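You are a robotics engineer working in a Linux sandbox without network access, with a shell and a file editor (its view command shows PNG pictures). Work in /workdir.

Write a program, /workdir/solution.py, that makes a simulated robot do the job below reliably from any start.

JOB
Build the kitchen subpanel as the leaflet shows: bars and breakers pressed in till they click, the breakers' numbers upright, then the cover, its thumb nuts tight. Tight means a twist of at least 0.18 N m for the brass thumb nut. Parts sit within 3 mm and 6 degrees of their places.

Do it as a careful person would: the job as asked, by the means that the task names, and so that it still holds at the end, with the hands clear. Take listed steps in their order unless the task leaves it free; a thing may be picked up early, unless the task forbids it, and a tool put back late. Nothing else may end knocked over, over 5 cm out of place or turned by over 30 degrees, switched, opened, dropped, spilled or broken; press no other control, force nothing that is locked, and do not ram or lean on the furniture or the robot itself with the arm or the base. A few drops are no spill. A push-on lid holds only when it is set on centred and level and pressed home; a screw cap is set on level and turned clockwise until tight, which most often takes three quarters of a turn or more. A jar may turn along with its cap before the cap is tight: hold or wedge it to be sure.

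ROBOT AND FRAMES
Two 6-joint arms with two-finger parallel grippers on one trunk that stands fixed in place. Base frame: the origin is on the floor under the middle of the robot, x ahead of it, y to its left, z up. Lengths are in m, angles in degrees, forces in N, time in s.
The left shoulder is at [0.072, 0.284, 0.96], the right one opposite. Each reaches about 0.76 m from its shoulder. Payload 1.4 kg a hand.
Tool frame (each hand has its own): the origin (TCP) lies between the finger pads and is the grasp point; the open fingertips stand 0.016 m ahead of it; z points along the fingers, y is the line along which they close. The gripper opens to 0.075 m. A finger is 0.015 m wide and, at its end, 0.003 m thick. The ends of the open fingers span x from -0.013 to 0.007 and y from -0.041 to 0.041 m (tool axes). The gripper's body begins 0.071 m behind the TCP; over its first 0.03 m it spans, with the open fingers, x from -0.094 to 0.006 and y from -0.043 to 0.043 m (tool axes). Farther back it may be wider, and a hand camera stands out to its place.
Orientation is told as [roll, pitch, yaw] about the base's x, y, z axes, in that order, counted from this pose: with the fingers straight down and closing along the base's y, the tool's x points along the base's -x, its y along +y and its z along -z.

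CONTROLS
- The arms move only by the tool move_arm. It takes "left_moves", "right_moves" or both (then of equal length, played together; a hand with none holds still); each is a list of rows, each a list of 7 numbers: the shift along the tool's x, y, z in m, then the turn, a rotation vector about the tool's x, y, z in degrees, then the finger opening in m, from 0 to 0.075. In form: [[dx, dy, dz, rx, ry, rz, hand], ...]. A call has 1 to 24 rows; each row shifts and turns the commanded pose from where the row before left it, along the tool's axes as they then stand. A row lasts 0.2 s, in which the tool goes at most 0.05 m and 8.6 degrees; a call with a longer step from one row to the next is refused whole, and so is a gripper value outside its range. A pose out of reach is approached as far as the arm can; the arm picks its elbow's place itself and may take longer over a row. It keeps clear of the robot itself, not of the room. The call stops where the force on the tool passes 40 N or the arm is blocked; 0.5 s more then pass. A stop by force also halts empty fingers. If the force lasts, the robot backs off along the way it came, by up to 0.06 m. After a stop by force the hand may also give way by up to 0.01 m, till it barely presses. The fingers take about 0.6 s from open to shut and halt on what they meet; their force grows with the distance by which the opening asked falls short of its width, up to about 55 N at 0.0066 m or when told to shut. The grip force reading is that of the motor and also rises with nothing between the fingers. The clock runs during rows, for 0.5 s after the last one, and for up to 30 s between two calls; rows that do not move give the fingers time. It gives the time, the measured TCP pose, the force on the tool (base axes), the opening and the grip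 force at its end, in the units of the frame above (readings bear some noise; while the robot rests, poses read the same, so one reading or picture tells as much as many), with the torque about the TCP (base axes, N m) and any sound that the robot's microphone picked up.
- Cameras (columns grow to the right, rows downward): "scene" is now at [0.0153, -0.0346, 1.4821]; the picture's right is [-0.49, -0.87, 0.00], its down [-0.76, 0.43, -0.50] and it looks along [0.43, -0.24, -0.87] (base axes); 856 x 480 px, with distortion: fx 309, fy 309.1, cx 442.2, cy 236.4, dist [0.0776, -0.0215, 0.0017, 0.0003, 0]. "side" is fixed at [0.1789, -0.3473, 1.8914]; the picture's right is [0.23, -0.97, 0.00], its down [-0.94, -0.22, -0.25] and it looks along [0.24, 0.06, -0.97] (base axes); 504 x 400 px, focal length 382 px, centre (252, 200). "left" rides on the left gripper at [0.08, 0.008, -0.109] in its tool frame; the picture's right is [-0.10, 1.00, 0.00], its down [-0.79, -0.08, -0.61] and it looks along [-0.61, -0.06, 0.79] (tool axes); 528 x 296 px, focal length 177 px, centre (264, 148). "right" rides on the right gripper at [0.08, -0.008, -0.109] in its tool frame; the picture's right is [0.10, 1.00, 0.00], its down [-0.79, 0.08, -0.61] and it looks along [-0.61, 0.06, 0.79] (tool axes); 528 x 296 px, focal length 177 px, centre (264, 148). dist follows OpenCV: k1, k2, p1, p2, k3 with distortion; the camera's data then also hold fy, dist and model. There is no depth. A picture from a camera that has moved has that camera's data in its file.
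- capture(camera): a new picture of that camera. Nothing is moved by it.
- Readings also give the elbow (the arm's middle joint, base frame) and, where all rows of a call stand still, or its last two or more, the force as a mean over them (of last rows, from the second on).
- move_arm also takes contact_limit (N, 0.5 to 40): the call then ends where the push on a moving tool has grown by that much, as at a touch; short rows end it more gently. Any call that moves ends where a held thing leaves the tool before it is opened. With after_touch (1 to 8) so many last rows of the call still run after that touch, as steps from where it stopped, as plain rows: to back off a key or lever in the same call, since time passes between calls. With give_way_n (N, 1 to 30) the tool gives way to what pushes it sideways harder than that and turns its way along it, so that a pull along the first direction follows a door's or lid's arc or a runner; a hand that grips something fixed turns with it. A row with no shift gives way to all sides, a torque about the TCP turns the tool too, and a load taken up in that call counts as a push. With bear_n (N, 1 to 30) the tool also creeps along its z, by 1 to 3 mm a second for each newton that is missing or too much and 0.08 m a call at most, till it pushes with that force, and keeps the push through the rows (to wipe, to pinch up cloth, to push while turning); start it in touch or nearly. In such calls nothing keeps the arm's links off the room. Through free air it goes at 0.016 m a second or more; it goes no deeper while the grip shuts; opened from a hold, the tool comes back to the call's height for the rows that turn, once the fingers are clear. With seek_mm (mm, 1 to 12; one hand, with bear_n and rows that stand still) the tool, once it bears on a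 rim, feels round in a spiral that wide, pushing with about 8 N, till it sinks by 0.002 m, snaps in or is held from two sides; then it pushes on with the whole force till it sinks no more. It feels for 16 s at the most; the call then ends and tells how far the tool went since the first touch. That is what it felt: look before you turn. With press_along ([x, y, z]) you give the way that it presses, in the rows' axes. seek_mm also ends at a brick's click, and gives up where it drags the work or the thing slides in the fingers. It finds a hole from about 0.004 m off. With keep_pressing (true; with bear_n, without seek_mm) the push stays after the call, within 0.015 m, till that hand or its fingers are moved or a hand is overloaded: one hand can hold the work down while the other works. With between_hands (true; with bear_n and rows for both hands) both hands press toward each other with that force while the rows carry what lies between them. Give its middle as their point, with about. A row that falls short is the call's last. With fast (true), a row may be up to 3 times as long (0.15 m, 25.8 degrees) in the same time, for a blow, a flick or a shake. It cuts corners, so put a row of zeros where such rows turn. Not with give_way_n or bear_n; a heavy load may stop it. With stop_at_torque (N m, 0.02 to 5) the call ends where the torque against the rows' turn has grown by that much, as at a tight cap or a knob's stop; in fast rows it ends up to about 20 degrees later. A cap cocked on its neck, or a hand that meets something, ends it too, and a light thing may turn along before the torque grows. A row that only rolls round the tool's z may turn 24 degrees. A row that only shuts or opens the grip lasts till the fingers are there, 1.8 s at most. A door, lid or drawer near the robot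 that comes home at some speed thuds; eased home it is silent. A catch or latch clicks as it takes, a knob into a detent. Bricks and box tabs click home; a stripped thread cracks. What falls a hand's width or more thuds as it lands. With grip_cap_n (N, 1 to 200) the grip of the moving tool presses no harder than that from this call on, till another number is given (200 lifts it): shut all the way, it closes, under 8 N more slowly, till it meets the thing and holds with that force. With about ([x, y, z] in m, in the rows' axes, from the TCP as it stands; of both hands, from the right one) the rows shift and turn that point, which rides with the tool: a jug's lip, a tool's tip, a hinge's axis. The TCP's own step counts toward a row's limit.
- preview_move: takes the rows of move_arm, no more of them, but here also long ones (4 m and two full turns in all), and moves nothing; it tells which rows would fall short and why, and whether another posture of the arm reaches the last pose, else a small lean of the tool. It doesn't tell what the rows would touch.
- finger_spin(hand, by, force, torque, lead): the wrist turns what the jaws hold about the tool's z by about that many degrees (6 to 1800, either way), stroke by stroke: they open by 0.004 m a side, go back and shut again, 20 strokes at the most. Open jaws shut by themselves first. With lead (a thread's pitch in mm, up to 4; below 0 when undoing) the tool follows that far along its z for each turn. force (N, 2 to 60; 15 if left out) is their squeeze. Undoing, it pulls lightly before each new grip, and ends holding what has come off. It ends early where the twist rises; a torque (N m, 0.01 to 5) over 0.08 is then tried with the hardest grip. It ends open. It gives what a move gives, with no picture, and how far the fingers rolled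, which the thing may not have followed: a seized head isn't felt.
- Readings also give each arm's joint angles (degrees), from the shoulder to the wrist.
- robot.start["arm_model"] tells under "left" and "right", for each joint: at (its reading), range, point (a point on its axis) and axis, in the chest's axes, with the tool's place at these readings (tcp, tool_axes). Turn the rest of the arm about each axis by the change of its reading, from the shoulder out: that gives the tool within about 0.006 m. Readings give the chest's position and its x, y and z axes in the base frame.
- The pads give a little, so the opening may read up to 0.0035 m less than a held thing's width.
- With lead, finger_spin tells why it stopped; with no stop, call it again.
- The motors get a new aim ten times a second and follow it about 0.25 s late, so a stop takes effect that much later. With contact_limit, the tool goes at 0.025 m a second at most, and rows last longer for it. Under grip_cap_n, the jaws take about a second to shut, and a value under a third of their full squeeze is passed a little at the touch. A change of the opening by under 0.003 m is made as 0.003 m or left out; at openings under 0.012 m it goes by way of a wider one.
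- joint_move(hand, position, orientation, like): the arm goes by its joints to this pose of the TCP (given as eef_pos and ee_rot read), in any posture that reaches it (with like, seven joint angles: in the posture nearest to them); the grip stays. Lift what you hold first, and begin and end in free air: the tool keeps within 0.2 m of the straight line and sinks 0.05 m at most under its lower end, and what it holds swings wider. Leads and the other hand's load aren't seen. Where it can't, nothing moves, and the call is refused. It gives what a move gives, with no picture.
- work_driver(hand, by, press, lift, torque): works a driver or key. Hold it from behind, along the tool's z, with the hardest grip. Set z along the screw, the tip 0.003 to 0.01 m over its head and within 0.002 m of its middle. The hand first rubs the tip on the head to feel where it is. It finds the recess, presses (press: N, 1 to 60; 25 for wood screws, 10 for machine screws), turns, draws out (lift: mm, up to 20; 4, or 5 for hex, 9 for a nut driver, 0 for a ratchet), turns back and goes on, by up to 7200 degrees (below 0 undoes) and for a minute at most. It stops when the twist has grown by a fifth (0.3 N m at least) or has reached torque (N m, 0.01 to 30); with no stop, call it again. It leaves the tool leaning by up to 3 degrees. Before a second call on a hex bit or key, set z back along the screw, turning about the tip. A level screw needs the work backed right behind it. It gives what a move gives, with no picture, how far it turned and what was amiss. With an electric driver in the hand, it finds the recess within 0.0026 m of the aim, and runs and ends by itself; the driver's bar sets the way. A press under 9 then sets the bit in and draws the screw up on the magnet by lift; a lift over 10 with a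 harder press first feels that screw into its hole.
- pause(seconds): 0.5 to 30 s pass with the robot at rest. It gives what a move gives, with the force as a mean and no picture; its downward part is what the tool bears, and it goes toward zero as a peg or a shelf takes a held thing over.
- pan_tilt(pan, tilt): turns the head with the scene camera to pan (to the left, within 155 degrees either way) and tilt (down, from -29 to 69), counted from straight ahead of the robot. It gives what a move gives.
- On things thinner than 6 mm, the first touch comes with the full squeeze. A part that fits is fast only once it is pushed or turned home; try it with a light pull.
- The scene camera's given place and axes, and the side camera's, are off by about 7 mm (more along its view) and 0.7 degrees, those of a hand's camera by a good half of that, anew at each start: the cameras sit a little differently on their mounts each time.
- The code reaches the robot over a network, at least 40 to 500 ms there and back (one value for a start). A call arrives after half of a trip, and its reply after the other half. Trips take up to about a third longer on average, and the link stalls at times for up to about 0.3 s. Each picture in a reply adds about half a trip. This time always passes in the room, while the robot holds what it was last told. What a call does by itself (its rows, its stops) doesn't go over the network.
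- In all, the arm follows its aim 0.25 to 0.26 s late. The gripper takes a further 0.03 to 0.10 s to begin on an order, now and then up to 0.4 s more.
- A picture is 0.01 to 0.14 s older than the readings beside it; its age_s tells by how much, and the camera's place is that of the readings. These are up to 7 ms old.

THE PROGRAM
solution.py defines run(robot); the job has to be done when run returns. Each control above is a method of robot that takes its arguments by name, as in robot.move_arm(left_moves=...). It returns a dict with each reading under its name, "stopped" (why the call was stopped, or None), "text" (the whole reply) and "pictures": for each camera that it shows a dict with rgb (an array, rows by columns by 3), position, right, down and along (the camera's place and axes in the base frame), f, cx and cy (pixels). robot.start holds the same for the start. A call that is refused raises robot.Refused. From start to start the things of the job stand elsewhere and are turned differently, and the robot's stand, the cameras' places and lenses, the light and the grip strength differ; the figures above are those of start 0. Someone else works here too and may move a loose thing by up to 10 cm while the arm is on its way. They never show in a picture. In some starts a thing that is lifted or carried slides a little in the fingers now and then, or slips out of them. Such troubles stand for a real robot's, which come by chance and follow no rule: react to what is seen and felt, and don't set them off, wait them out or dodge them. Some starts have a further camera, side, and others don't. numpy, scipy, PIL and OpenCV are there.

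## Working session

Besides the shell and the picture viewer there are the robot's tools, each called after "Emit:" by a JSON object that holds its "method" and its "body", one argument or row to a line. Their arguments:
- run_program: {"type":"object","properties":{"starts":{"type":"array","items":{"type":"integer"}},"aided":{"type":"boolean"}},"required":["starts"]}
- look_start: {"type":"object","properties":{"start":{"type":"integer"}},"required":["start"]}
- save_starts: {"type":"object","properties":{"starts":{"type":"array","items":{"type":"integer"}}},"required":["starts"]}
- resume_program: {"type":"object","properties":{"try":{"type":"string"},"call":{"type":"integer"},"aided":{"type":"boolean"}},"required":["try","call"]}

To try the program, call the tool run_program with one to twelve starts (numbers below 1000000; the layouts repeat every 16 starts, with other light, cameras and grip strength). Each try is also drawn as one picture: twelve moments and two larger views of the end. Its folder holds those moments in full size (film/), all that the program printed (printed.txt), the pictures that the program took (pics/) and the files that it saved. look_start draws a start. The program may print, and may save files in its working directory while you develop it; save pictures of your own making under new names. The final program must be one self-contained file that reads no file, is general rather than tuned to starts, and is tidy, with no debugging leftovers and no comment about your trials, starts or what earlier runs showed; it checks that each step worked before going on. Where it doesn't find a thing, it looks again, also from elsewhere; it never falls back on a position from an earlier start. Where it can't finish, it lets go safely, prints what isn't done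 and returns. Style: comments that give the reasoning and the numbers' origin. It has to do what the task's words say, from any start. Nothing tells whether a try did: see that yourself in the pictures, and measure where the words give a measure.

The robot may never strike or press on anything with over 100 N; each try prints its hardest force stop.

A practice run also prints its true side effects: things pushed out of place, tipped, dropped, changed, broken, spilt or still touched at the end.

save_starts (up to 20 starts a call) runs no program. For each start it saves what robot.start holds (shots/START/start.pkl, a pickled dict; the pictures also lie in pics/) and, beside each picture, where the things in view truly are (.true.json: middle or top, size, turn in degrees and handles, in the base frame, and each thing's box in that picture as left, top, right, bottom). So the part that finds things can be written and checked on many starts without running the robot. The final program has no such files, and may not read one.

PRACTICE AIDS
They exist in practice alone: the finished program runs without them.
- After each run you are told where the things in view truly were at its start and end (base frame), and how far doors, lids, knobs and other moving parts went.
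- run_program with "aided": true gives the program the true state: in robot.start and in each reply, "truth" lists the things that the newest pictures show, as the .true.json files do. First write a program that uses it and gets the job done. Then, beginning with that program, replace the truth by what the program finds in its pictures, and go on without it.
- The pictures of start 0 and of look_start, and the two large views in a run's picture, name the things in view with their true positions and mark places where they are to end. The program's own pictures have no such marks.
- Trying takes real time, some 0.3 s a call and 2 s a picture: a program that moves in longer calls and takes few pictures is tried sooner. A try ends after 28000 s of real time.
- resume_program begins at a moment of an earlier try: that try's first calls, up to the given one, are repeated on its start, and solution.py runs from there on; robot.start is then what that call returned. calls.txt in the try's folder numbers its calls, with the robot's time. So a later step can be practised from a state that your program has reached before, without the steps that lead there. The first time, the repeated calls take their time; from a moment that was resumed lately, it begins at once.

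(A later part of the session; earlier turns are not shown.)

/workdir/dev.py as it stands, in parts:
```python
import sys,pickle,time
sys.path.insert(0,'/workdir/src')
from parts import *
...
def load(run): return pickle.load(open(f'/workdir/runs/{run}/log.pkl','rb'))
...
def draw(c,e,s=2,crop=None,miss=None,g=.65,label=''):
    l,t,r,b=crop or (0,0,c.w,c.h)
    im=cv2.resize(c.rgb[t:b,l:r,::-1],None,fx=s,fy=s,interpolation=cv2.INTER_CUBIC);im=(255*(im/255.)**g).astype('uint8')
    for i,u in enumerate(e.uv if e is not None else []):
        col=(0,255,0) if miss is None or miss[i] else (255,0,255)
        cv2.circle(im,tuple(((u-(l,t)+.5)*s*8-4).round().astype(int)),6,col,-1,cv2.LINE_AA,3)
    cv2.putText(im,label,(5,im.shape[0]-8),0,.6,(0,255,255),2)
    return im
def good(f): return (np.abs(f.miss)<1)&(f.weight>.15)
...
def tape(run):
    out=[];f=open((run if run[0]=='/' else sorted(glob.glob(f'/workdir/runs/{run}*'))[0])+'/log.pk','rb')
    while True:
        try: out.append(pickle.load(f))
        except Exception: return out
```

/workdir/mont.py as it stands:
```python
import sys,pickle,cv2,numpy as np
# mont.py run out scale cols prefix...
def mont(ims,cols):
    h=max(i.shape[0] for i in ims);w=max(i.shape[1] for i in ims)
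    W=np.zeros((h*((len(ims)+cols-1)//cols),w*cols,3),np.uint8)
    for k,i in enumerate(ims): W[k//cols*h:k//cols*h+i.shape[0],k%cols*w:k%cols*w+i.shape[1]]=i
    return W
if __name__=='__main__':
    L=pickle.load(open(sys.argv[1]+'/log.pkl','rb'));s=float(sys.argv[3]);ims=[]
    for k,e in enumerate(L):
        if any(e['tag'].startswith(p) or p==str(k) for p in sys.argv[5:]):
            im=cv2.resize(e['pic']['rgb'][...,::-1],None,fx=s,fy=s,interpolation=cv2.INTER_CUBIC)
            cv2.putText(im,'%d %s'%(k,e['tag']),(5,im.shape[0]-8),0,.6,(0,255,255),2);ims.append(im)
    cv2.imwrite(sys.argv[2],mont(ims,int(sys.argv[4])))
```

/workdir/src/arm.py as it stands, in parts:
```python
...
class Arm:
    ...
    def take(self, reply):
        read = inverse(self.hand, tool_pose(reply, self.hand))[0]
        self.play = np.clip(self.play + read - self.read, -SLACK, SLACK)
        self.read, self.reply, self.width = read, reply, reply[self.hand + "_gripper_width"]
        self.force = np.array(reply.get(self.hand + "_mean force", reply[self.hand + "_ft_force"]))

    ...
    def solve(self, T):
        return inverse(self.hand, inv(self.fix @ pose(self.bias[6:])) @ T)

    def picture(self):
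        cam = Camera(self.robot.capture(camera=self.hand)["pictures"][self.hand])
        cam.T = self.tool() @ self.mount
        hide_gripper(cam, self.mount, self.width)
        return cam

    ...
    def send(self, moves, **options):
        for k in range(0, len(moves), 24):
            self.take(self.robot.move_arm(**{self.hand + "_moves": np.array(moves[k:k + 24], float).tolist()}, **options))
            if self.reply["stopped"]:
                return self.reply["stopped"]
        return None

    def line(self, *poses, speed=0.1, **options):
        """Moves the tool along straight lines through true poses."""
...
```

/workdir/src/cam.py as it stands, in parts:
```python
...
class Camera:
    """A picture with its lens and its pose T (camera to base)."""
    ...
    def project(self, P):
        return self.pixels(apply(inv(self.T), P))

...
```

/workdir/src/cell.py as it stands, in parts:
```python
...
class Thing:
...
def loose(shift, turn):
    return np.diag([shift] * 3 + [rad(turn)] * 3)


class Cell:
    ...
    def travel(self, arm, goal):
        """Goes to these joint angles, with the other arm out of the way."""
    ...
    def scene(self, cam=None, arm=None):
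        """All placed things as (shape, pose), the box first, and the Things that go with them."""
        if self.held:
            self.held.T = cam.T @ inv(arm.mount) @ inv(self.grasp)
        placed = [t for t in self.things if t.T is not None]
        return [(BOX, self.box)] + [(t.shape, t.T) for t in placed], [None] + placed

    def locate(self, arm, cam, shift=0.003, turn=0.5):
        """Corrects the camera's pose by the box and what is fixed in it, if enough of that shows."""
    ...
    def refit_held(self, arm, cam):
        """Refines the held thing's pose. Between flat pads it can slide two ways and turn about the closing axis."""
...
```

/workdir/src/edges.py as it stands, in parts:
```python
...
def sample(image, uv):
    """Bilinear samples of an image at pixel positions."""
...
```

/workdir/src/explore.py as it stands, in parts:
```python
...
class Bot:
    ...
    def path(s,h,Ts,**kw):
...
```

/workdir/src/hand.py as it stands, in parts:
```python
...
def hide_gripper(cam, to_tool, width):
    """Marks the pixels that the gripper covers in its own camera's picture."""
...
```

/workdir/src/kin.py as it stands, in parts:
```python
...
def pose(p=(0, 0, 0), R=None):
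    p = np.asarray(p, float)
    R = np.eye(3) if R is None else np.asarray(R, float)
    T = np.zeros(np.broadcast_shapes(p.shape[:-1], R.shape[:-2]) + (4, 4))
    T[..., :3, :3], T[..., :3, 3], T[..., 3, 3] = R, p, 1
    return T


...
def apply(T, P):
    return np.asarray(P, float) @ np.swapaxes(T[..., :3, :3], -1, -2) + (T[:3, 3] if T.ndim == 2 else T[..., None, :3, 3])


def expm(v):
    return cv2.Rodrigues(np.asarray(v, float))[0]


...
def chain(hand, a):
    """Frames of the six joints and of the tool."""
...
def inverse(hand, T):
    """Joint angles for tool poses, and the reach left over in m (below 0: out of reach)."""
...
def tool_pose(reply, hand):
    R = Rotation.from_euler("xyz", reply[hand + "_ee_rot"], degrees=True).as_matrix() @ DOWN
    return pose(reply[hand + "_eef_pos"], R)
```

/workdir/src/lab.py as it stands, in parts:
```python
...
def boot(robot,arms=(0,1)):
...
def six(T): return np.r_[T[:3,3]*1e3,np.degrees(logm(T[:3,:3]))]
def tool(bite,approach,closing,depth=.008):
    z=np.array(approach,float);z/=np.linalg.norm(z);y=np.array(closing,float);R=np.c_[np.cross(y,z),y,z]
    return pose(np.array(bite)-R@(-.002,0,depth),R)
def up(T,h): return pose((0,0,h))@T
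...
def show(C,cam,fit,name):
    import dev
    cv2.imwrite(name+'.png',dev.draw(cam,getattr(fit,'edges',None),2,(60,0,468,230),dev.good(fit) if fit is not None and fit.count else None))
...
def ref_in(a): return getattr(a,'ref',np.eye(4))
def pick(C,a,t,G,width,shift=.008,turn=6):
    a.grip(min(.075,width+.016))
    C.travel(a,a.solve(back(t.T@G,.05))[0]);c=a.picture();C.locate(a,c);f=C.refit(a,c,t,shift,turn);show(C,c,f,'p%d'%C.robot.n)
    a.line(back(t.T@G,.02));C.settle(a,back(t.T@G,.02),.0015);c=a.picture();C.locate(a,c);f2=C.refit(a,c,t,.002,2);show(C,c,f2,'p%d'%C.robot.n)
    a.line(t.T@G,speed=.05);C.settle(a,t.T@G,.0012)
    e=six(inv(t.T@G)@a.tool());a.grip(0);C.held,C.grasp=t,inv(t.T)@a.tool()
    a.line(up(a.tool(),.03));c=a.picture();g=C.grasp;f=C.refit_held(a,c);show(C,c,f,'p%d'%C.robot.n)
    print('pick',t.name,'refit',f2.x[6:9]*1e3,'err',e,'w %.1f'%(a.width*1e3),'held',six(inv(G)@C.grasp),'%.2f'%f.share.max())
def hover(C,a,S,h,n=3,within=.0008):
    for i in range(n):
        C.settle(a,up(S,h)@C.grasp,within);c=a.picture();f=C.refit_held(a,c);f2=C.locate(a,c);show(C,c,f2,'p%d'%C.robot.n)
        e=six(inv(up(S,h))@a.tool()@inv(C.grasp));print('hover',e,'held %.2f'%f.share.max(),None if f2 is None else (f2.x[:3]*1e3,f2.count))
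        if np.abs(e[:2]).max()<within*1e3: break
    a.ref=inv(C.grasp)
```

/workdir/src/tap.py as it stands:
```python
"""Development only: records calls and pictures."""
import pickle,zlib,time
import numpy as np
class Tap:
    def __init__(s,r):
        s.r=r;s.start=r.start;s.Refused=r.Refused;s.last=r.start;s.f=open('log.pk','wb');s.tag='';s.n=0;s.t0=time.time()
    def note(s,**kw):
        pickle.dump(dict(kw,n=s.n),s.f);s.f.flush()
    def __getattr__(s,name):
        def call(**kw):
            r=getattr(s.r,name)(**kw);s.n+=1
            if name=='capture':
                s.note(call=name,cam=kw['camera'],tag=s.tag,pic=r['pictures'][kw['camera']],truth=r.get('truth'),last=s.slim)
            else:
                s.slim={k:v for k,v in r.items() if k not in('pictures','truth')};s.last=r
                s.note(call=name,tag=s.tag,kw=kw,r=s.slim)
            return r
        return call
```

View /workdir/runs/012_start0/film.png

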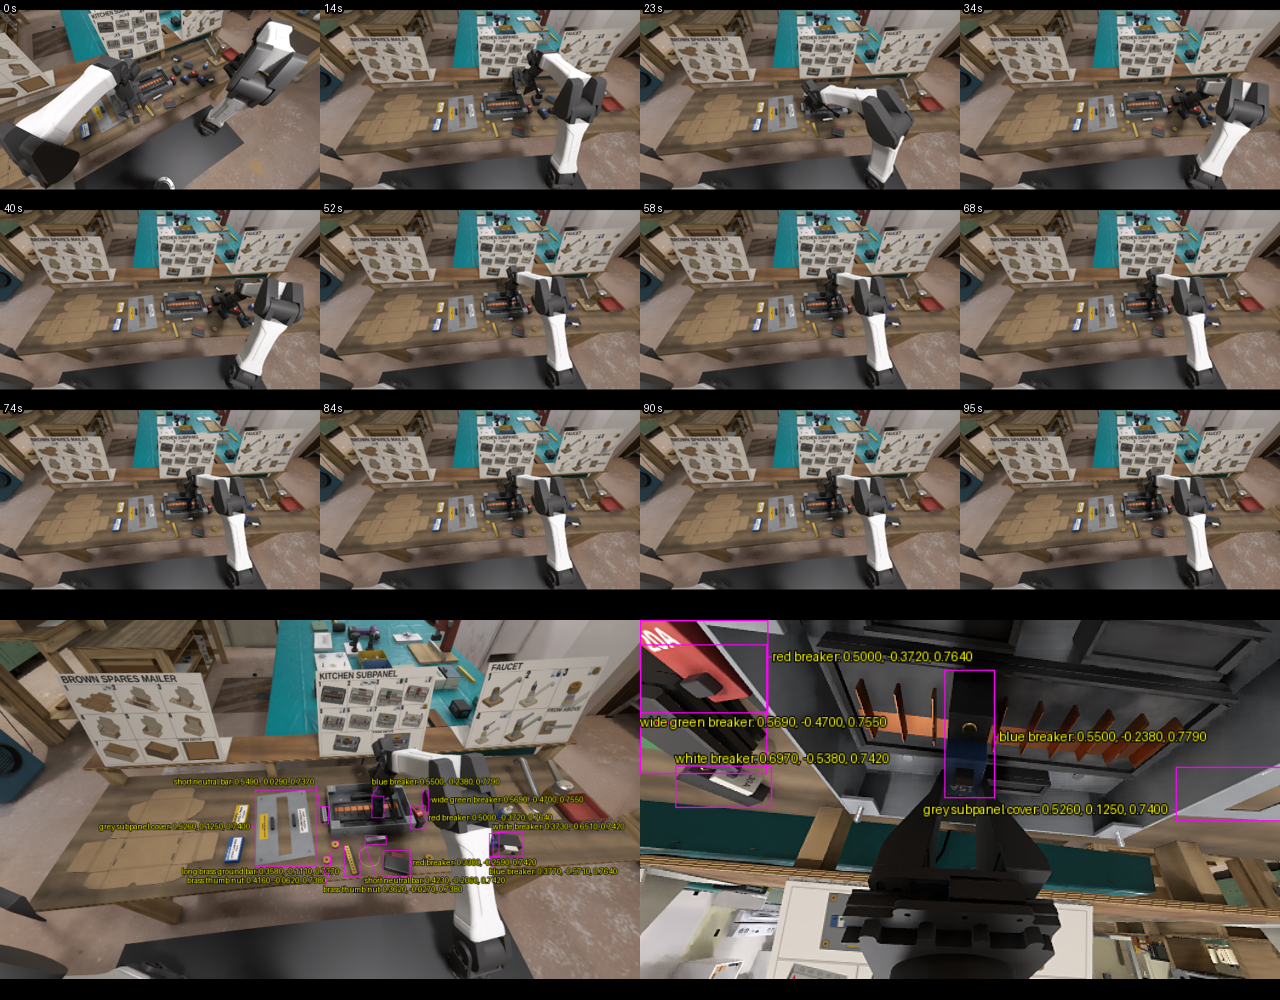

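```bash
cd /workdir && cat >> src/lab.py <<'EOF'
def extra(r):
    return [l for l in r['text'].split('\n') if not l.startswith(('left','right','chest','head','t:','stops so'))]
def say(a,tag,ref):
    r=a.reply;h=a.hand
    print(tag,'t%.0f'%r['t'],fmt(six(inv(ref)@a.tool()@ref_in(a))),'F',fmt(a.force),'w %.1f g %.0f'%(a.width*1e3,r[h+'_gripper_force']),extra(r) or '',flush=True)
def fmt(v,n=1): return '['+' '.join('%.*f'%(n,x) for x in np.ravel(v))+']'
def save(C,name):
    import pickle
    r=C.robot;C.robot=None
    for a in C.arms: a.robot=None
    pickle.dump(C,open(name+'.cell','wb'));print('saved',name,'call',r.n)
    C.robot=r
    for a in C.arms: a.robot=r
def restore(robot,run,name):
    import pickle
    cv2.setNumThreads(1)
    C=pickle.load(open('/workdir/runs/%s/%s.cell'%(run,name),'rb'));C.robot=Tap(robot)
    for a in C.arms: a.robot=C.robot
    return C
def along(a,v): return list(a.tool()[:3,:3].T@np.array(v,float))
EOF
cat > solution.py <<'EOF'
import sys,os
os.environ['OPENBLAS_NUM_THREADS']='1'
sys.path[:0]=['/workdir/src','/workdir']
from lab import *
def run(robot):
    C=boot(robot,(1,));a=C.arms[1]
    for t in C.truth:
        if 'breaker' in t['name'] and t['tilt']==0: C.things.append(Thing(t['name'].replace('wide ',''),pose((*t['centre'][:2],.73),rot(2,rad(t['yaw']+90)))))
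    save(C,'boot')
    near=lambda x,y:min(C.things,key=lambda t:np.hypot(t.T[0,3]-x,t.T[1,3]-y))
    slot=lambda k:C.box@pose((0,(4.5-k)*.0254,.014))
    L=rad(20);G=tool((.006,0,.0595),(np.sin(L),0,-np.cos(L)),(0,1,0))
    t=near(.447,-.464);pick(C,a,t,G,.0246);S=slot(7)
    C.travel(a,a.solve(up(S,.08)@C.grasp)[0]);hover(C,a,S,.07,1);hover(C,a,S,.02)
    save(C,'hover')
    a.line(up(S,.001)@C.grasp,speed=.03);say(a,'down',S)
    for f in(5,15,30):
        a.send([[0]*7]*8,bear_n=f,press_along=along(a,(0,0,-1)));say(a,f,S)
    c=a.picture();C.refit_held(a,c);show(C,c,C.locate(a,c),'in');say(a,'seen',S);print(six(inv(S)@t.T))
    for i in range(5):
        a.send([[*along(a,(0,0,.005)),0,0,0,0],[0]*7,[0]*7]);say(a,'pull',S)
EOF
```

```text
(no output)
```

Emit:
{"method": "run_program", "body": {
  "starts": [0],
  "aided": true
}}

```text
start 0: the program ran to its end; ended at 75 s after 53 calls; force stops 0; side effects: blue breaker is still touched; picture: runs/013_start0/film.png
truly, at the start (base frame, m): grey subpanel cover middle [0.526, 0.125, 0.74], turned 6.0 degrees; red breaker middle [0.5, -0.372, 0.764], turned 105.0 degrees; blue breaker middle [0.447, -0.464, 0.764], turned -73.0 degrees; white breaker middle [0.373, -0.651, 0.742], turned -12.0 degrees; wide green breaker middle [0.569, -0.47, 0.755], turned 85.0 degrees; red breaker middle [0.338, -0.259, 0.742], turned 161.0 degrees; red breaker middle [0.46, -0.553, 0.764], turned -22.0 degrees; blue breaker middle [0.377, -0.571, 0.764], turned -86.0 degrees; white breaker middle [0.697, -0.538, 0.742], turned -59.0 degrees; blue breaker middle [0.58, -0.593, 0.742], turned 129.0 degrees; short neutral bar middle [0.549, -0.029, 0.737], turned 3.0 degrees; short neutral bar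 middle [0.423, -0.206, 0.742], turned -86.0 degrees; long brass ground bar middle [0.358, -0.111, 0.737], turned -171.0 degrees; brass thumb nut middle [0.416, -0.062, 0.738], turned -89.0 degrees; brass thumb nut middle [0.362, -0.027, 0.738], turned 17.0 degrees; brass thumb nut middle [0.693, -0.303, 0.738], turned -153.0 degrees
truly, at the end (base frame, m): grey subpanel cover middle [0.526, 0.125, 0.74], turned 6.0 degrees; red breaker middle [0.5, -0.372, 0.764], turned 105.0 degrees; blue breaker middle [0.55, -0.264, 0.779], turned -90.0 degrees; white breaker middle [0.373, -0.651, 0.742], turned -12.0 degrees; wide green breaker middle [0.569, -0.47, 0.755], turned 85.0 degrees; red breaker middle [0.338, -0.259, 0.742], turned 161.0 degrees; red breaker middle [0.46, -0.553, 0.764], turned -22.0 degrees; blue breaker middle [0.377, -0.571, 0.764], turned -86.0 degrees; white breaker middle [0.697, -0.538, 0.742], turned -59.0 degrees; blue breaker middle [0.58, -0.593, 0.742], turned 129.0 degrees; short neutral bar middle [0.549, -0.029, 0.737], turned 3.0 degrees; short neutral bar middle [0.423, -0.206, 0.742], turned -86.0 degrees; long brass ground bar middle [0.358, -0.111, 0.737], turned -171.0 degrees; brass thumb nut middle [0.416, -0.062, 0.738], turned -89.0 degrees; brass thumb nut middle [0.362, -0.027, 0.738], turned 17.0 degrees; brass thumb nut middle [0.693, -0.303, 0.738], turned -153.0 degrees
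saved boot call 12
pick blue breaker refit [-0.0779 -0.838   0.    ] err [-0.0882  0.9653  0.1514 -0.1741 -0.091  -0.1564] w 23.8 held [ 0.5216  0.4307  1.8611 -0.0768  0.9015 -0.1977] 0.72
hover [-3.0423 -1.7603 -7.2387 -0.4313  1.8946 -0.0543] held 0.50 None
hover [-2.5684 -0.6368 -1.2847 -0.2466 -0.4134  0.2003] held 0.53 None
hover [ 0.4884 -0.084   0.138  -0.2162 -0.1983 -0.0455] held 0.53 None
saved hover call 43
down t61 [1.7 -0.1 1.7 0.2 -0.2 -0.1] F [-4.7 0.0 0.1] w 23.8 g 55 
5 t63 [2.1 -0.2 1.2 0.2 -0.4 -0.1] F [1.1 0.1 4.6] w 23.8 g 55 
15 t66 [2.2 -0.3 0.3 0.2 -0.7 -0.1] F [1.8 0.5 11.8] w 23.8 g 55 
30 t68 [1.9 -0.5 -1.7 0.2 -1.2 -0.1] F [-2.9 -0.1 21.1] w 23.8 g 55 ['heard: snap']
seen t68 [1.9 -0.5 -1.7 0.2 -1.2 -0.1] F [-2.9 -0.1 21.1] w 23.8 g 55 ['heard: snap']
[ 1.2775 -0.2885 -1.7821  0.3261 -0.6962 -0.0798]
pull t70 [2.0 -0.5 -1.6 0.2 -1.2 -0.2] F [-7.1 -0.2 22.0] w 23.8 g 55 
pull t71 [2.0 -0.4 -1.4 0.2 -1.2 -0.1] F [-7.2 -0.1 20.5] w 23.8 g 55 
pull t72 [2.1 -0.6 -1.3 0.2 -1.2 -0.1] F [-8.3 -0.1 17.8] w 23.8 g 55 
pull t74 [2.2 -0.6 -1.2 0.2 -1.2 -0.1] F [-11.2 -0.5 16.2] w 23.8 g 55 
pull t75 [2.3 -1.0 -0.8 0.1 -1.2 -0.1] F [-6.7 -0.2 14.8] w 23.8 g 55
```

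```bash
cd /workdir && ls runs/013_start0; cat > t1.py <<'EOF'
import sys;sys.path[:0]=['/workdir/src']
import dev,pickle
from lab import *
C=pickle.load(open('runs/013_start0/hover.cell','rb'))
L=dev.tape('013_start0')
a=C.arms[1];ims=[]
for e in [e for e in L if e['call']=='capture'][-4:]:
    a.take(e['last']);c=Camera(e['pic']);c.T=a.tool()@a.mount;hide_gripper(c,a.mount,a.width)
    shapes,things=C.scene(c,a)
    f=Fit(c,shapes,[0],[],loose(.003,.5),BENCH)
    print(e['n'],f.count,f.weight.sum()/f.count,f.share[0],f.x[:3]*1e3,np.degrees(f.x[3:]))
    ims.append(dev.draw(c,f.edges,1.5,(0,0,528,250),dev.good(f)))
cv2.imwrite('v/a.png',dev.mont(ims,2))
EOF
python t1.py
```

```text
boot.cell
calls.txt
film
film.png
hover.cell
in.png
log.pk
p15.png
p20.png
p25.png
p32.png
p38.png
p43.png
pics
printed.txt
solution.py
32 1999 0.325777730247856 0.6319624109104813 [-0.4 -0.5  0.6] [0.  0.4 0.2]
38 2106 0.29005106551476273 0.6070495369465659 [-0.4 -0.8  0.3] [-0.   0.2  0.2]
43 2068 0.2884754389688754 0.6065583419451822 [-0.7 -0.6  0.1] [-0.   0.2  0.2]
48 2052 0.2842044380798663 0.5793658038404434 [-0.8  0.8 -0.6] [-0.3  0.1  0.2]
```

View /workdir/v/a.png

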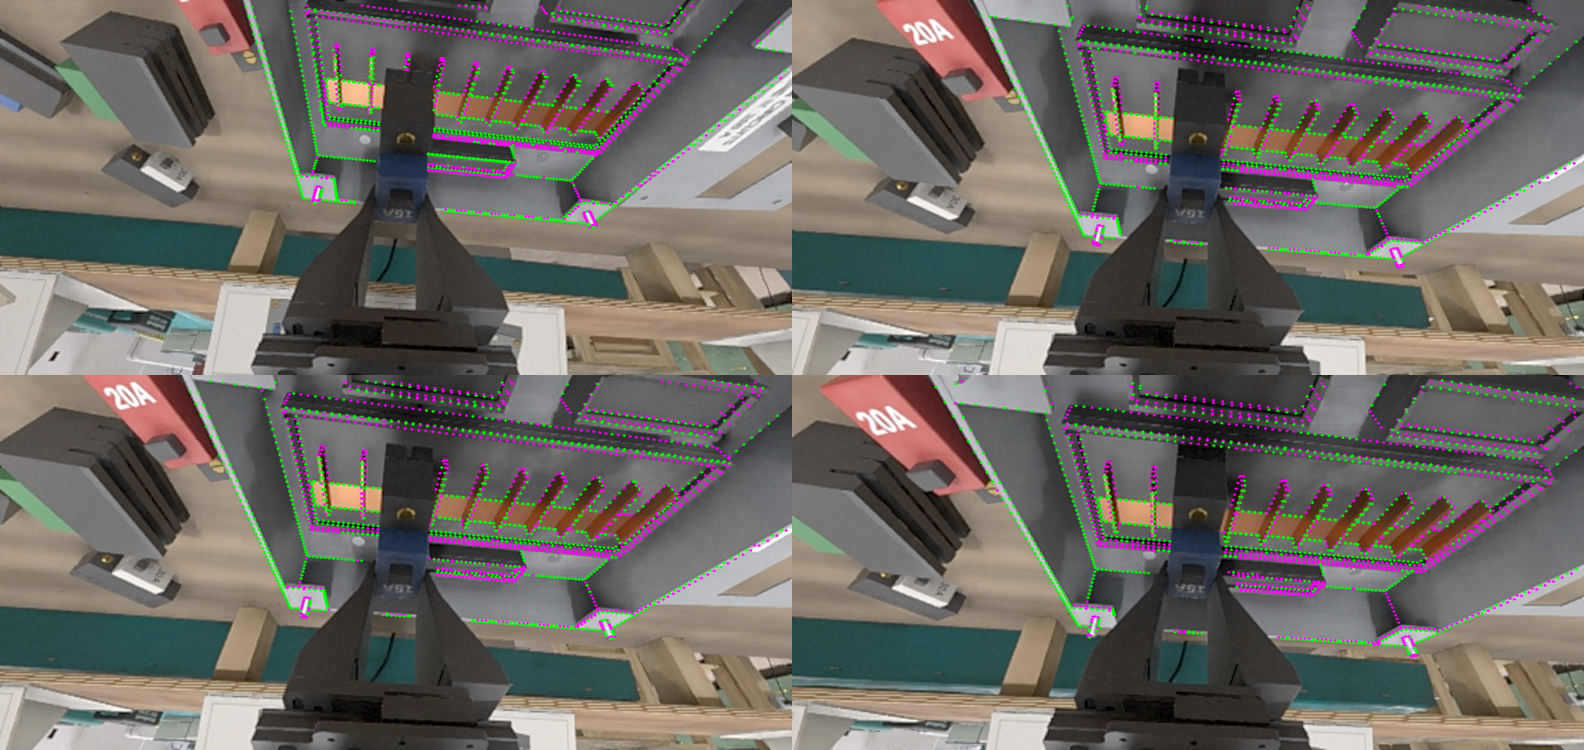

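```bash
cd /workdir && cat > t1.py <<'EOF'
import sys;sys.path[:0]=['/workdir/src']
import dev,pickle
from lab import *
ims=[]
for s in [0,1,2,3,4,5,6,7,8,9,10,11,12]:
    L=dev.tape('009_start8' if s==8 else '010_start%d'%s+'/../010_start%d'%s)
    B=[e for e in L if e['call']=='box'][0]['T']
    best=None
    for e in L:
        if e['call']=='capture' and e['cam']=='scene':
            c=Camera(e['pic']);u=c.project(apply(B,(.27,0,.2)))
            d=abs(u[0]-428)
            if best is None or d<best[0]: best=d,c
    c=best[1]
    g=np.stack(np.meshgrid(np.linspace(.25,-.25,380),np.linspace(.42,.08,260)),-1)
    P=np.stack([.235+(g[...,1]-.1)*.3,g[...,0],g[...,1]],-1)
    im=sample(c.image,c.project(apply(B,P)))[...,::-1].astype('uint8').copy()
    cv2.putText(im,str(s),(5,250),0,.7,(0,255,255),2);ims.append(im)
cv2.imwrite('v/a.png',dev.mont(ims,4))
EOF
python t1.py
```

```text
(no output)
```

View /workdir/v/a.png

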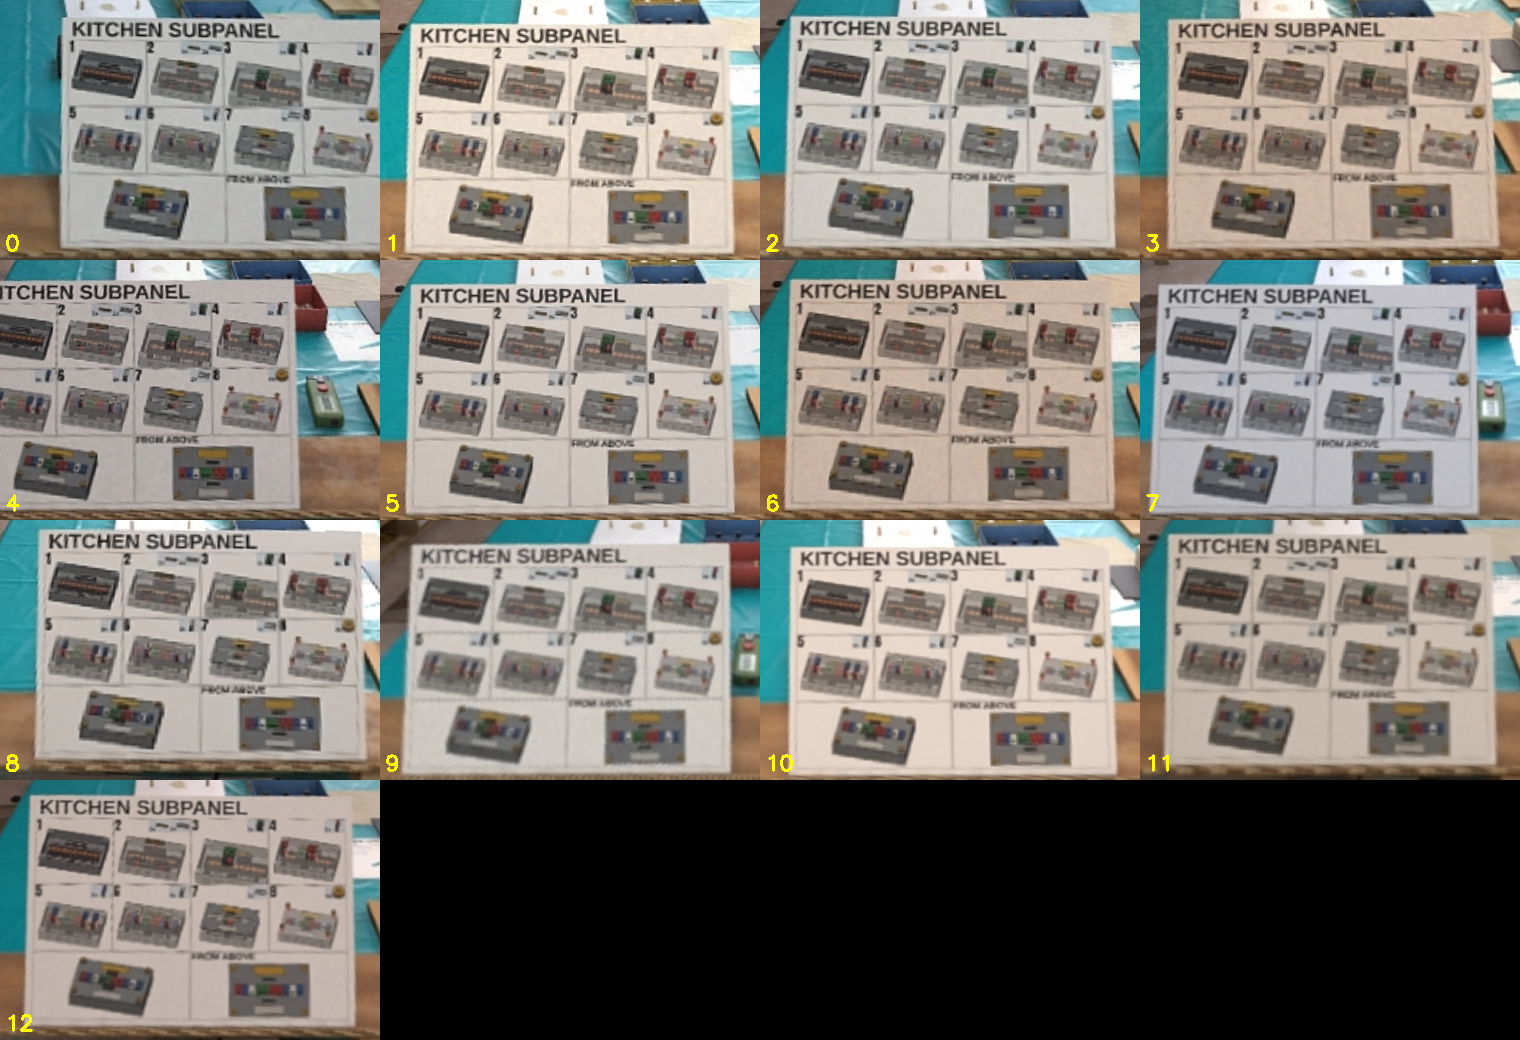

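```bash
cd /workdir && cat > t1.py <<'EOF'
import sys;sys.path[:0]=['/workdir/src']
import dev,pickle
from lab import *
np.set_printoptions(precision=2,suppress=True,linewidth=190)
st=pickle.load(open('shots/0/start.pkl','rb'))
h='right';T=tool_pose(st,h)
def jac(q):
    F=chain(h,q);p=F[-1][:3,3];ax=[2,1,1,1,0,2]
    return np.array([np.r_[np.cross(F[k][:3,ax[k]],p-F[k][:3,3]),F[k][:3,ax[k]]] for k in range(6)]).T
for e in dev.tape('011_start0'):
    if e['call']=='move_arm' and h+'_moves' in e['kw']:
        for m in e['kw'][h+'_moves']: T=T@pose(m[:3],expm(rad(m[3:6])))
        r=e['r'];q=inverse(h,tool_pose(r,h))[0];qc=inverse(h,T)[0]
        W=np.r_[r.get(h+'_mean force',r[h+'_ft_force']),r[h+'_torque']]
        print(e['n'],np.degrees(qc-q),jac(q).T@W,W)
EOF
python t1.py
```

```text
2 [-0.14  0.18 -0.25  0.36  0.01 -0.21] [ 0.02 -0.08 -0.86 -0.63 -0.04  0.  ] [ 1.2  -2.4   1.6  -0.01  0.05  0.  ]
5 [ 0.08  0.52 -0.66 -0.07  0.36 -0.17] [ 0.44  1.22  2.54  1.97 -0.07  0.05] [-8.6   0.1  -3.2   0.   -0.06  0.01]
7 [-0.28  0.81 -0.01 -0.    0.55 -0.32] [ 0.96 -0.29  0.49  0.48  0.15  0.13] [-2.3   2.3   1.2  -0.06  0.01  0.01]
9 [ 0.15 -0.57  0.02  0.07 -0.53  0.28] [ 0.7  -0.53 -1.87 -1.22  0.31 -0.05] [ 4.6   3.6   0.6   0.06  0.12 -0.06]
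11 [-0.25  0.74 -0.5   0.05  0.39  0.44] [-0.59  1.01  2.08  1.75  0.01 -0.39] [-6.9  -2.9  -1.4  -0.02 -0.02 -0.06]
13 [-0.23  0.74 -0.48  0.06  0.37  0.21] [-0.15  0.52  1.25  1.11  0.03 -0.24] [-4.54 -1.41 -0.61 -0.05 -0.02 -0.03]
14 [-0.08 -1.05  0.63 -0.31  0.22 -0.54] [-0.37 -0.07 -1.18 -1.04 -0.21  0.2 ] [ 3.5  -2.6  -1.2  -0.06  0.01  0.03]
16 [ 0.22  0.39  0.84 -0.47 -0.4  -0.44] [ 0.09 -0.71 -0.28  0.1   0.1   0.05] [-0.5   0.2   2.    0.06 -0.01  0.09]
17 [ 0.17  0.65  0.22 -0.06 -0.36  0.18] [-0.3  -0.5  -0.27  0.03 -0.08  0.03] [-0.4  -0.7   1.4   0.05  0.02  0.03]
19 [ 0.15  0.85 -0.03 -0.14 -0.17 -0.44] [-0.39 -0.2  -0.13  0.02 -0.14  0.07] [-0.3  -1.    0.6   0.04  0.05  0.05]
20 [-0.02  0.64 -0.56  0.09  0.17  0.15] [-0.11  0.14  1.04  0.82 -0.03 -0.11] [-3.3   1.1   1.1   0.   -0.01 -0.02]
21 [-0.12 -0.23 -0.95  0.21 -0.01  0.16] [-0.05  1.05  2.03  1.21 -0.05 -0.1 ] [-4.9   1.8  -0.6  -0.04 -0.06  0.02]
22 [ 0.09  0.11 -0.51 -0.07  0.19  0.06] [ 0.3   0.65  2.01  1.41  0.09 -0.22] [-5.2   3.    0.8  -0.04 -0.01 -0.04]
23 [-0.01  0.24 -0.4  -0.02  0.22  0.11] [ 0.09  0.28  0.48  0.27  0.04 -0.04] [-1.01  0.63 -0.29  0.   -0.03  0.  ]
24 [ 0.05 -1.06 -0.64  0.05 -0.05 -0.15] [-0.33  1.05 -0.22 -0.76 -0.18  0.1 ] [ 2.6  -1.8  -3.9  -0.05 -0.06 -0.04]
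26 [-0.12  0.47 -1.42  0.43 -0.41 -0.33] [-0.33  1.68  2.79  2.21 -0.04  0.12] [-8.8  -1.9  -2.2   0.06 -0.02  0.06]
27 [-0.32  0.46 -0.17 -0.11 -0.05  0.22] [ 0.31 -0.24 -0.24 -0.13  0.07 -0.03] [ 0.4   0.7   0.4  -0.03 -0.01 -0.01]
28 [ 0.06  0.33 -0.43  0.2   0.03  0.46] [-0.01 -0.56 -1.33 -1.17 -0.01 -0.09] [ 4.9   0.7   0.4  -0.01  0.04 -0.06]
29 [-0.04 -0.5   0.36 -0.51  0.16  0.32] [-0.06  2.16  2.98  2.12 -0.01 -0.02] [-8.6  -1.   -3.2   0.   -0.07 -0.07]
30 [ 0.01 -0.75  0.64 -0.62 -0.01  0.07] [-0.32 -0.66 -1.94 -1.81 -0.13 -0.02] [ 7.8   0.3   0.2  -0.03  0.08 -0.01]
32 [ 0.13  0.35  0.86 -1.44 -0.41  0.03] [ 0.24 -0.31 -0.32 -0.16  0.09 -0.05] [ 0.6   0.6   0.5   0.01  0.02 -0.02]
33 [ 0.04 -0.18  0.89 -1.52 -0.08 -0.23] [ 0.14 -0.15 -0.27 -0.2   0.05  0.02] [0.8  0.3  0.1  0.01 0.01 0.04]
35 [ 0.01  0.31  0.34 -0.85 -0.09 -0.22] [ 0.1  -0.27 -0.58 -0.43  0.04  0.02] [1.97 0.36 0.13 0.   0.06 0.04]
36 [ 0.    0.33  0.24 -0.77 -0.09 -0.21] [-0.11 -0.59 -0.67 -0.35 -0.05  0.03] [ 1.58 -0.06  0.89 -0.02  0.05  0.02]
37 [-0.01  0.44  0.21 -0.75 -0.07 -0.2 ] [-0.16 -0.38 -0.26 -0.04 -0.08  0.05] [ 0.29 -0.33  0.82 -0.03  0.04  0.02]
38 [ 0.    0.54 -0.04 -0.6  -0.07 -0.22] [-0.01 -0.34 -0.16  0.04 -0.01  0.03] [-0.02 -0.07  0.84 -0.01  0.06  0.02]
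39 [ 0.03  0.4   0.14 -0.64 -0.08 -0.25] [ 0.   -0.03  0.13  0.18  0.02  0.04] [-0.49 -0.14  0.35  0.02  0.07  0.04]
40 [-0.01  0.57 -0.26 -0.42  0.03 -0.2 ] [-0.1  -0.16 -0.19 -0.09 -0.05  0.05] [ 0.52 -0.21  0.25 -0.02  0.03  0.04]
41 [-0.02  0.4   0.18 -0.79  0.02 -0.18] [-0.32  0.21  0.38  0.3  -0.1   0.08] [-0.93 -0.84 -0.02  0.    0.05  0.04]
42 [ 0.01  0.42  0.12 -0.66  0.02 -0.22] [-0.13 -0.32 -0.15  0.04 -0.04  0.04] [ 0.01 -0.3   0.8   0.    0.06  0.02]
43 [ 0.03  0.57 -0.14 -0.34  0.04 -0.25] [-0.21 -0.45 -0.04  0.26 -0.03  0.02] [-0.6  -0.49  1.45  0.03  0.15  0.  ]
44 [ 0.03  0.77  0.18 -0.85  0.04 -0.25] [-0.04 -1.33 -0.71  0.05  0.01  0.07] [ 0.15 -0.19  3.1   0.02  0.18  0.06]
45 [ 0.03  0.97  0.48 -1.37  0.04 -0.25] [ 0.01 -2.03 -1.23 -0.05  0.03  0.04] [0.88 0.06 4.6  0.02 0.31 0.03]
46 [ 0.03  1.19  0.79 -1.89  0.04 -0.25] [ 0.1  -2.53 -1.52 -0.1   0.08 -0.01] [0.89 0.32 5.61 0.05 0.31 0.  ]
47 [-0.    1.41  1.04 -2.37  0.05 -0.22] [-0.13 -2.86 -1.58  0.04  0.02  0.04] [ 0.54 -0.26  6.58  0.06  0.38  0.03]
48 [ 0.02  1.75  1.02 -2.48  0.07 -0.25] [-0.09 -3.94 -2.85 -0.81  0.    0.03] [2.87 0.1  7.55 0.07 0.13 0.04]
49 [-0.01  1.97  1.31 -2.99  0.08 -0.22] [-0.3  -4.25 -2.44 -0.32 -0.07  0.09] [ 0.1  -0.75  8.79  0.1  -0.03  0.08]
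50 [ 0.01  2.31  1.36 -3.28  0.09 -0.24] [-0.2  -4.83 -3.23 -0.78 -0.03 -0.01] [ 2.25 -0.12  9.5   0.1   0.08  0.  ]
51 [-0.01  2.54  1.62 -3.78  0.1  -0.22] [-0.19 -5.43 -3.51 -0.74 -0.    0.04] [ 2.02 -0.23 10.9   0.13  0.11  0.05]
52 [-0.    2.89  1.65 -4.05  0.08 -0.33] [-0.18 -6.25 -3.96 -0.81  0.    0.01] [ 1.82 -0.19 12.53  0.15  0.05  0.03]
53 [-0.03  3.43  1.23 -3.87  0.12 -0.32] [-0.21 -6.02 -3.4  -0.39 -0.03  0.04] [-0.08 -0.51 12.62  0.13  0.02  0.04]
54 [-0.    3.68  1.45 -4.35  0.12 -0.34] [-0.11 -6.57 -3.67 -0.38 -0.01  0.02] [-0.25 -0.31 13.85  0.13  0.04  0.03]
55 [-0.    3.94  1.68 -4.83  0.11 -0.35] [-0.13 -7.1  -3.86 -0.3  -0.    0.08] [-0.69 -0.52 15.12  0.15  0.05  0.09]
57 [ 0.02  0.74  0.04 -0.71  0.12 -0.34] [ 0.08 -2.93 -1.32  0.15 -0.05  0.05] [-1.07 -0.01  6.78 -0.04  0.1   0.02]
58 [ 0.13 -0.28 -0.6   1.08 -0.39 -0.45] [-0.24  0.04 -0.93 -0.93 -0.07  0.04] [ 3.9  -0.1  -1.4   0.01 -0.04  0.05]
```

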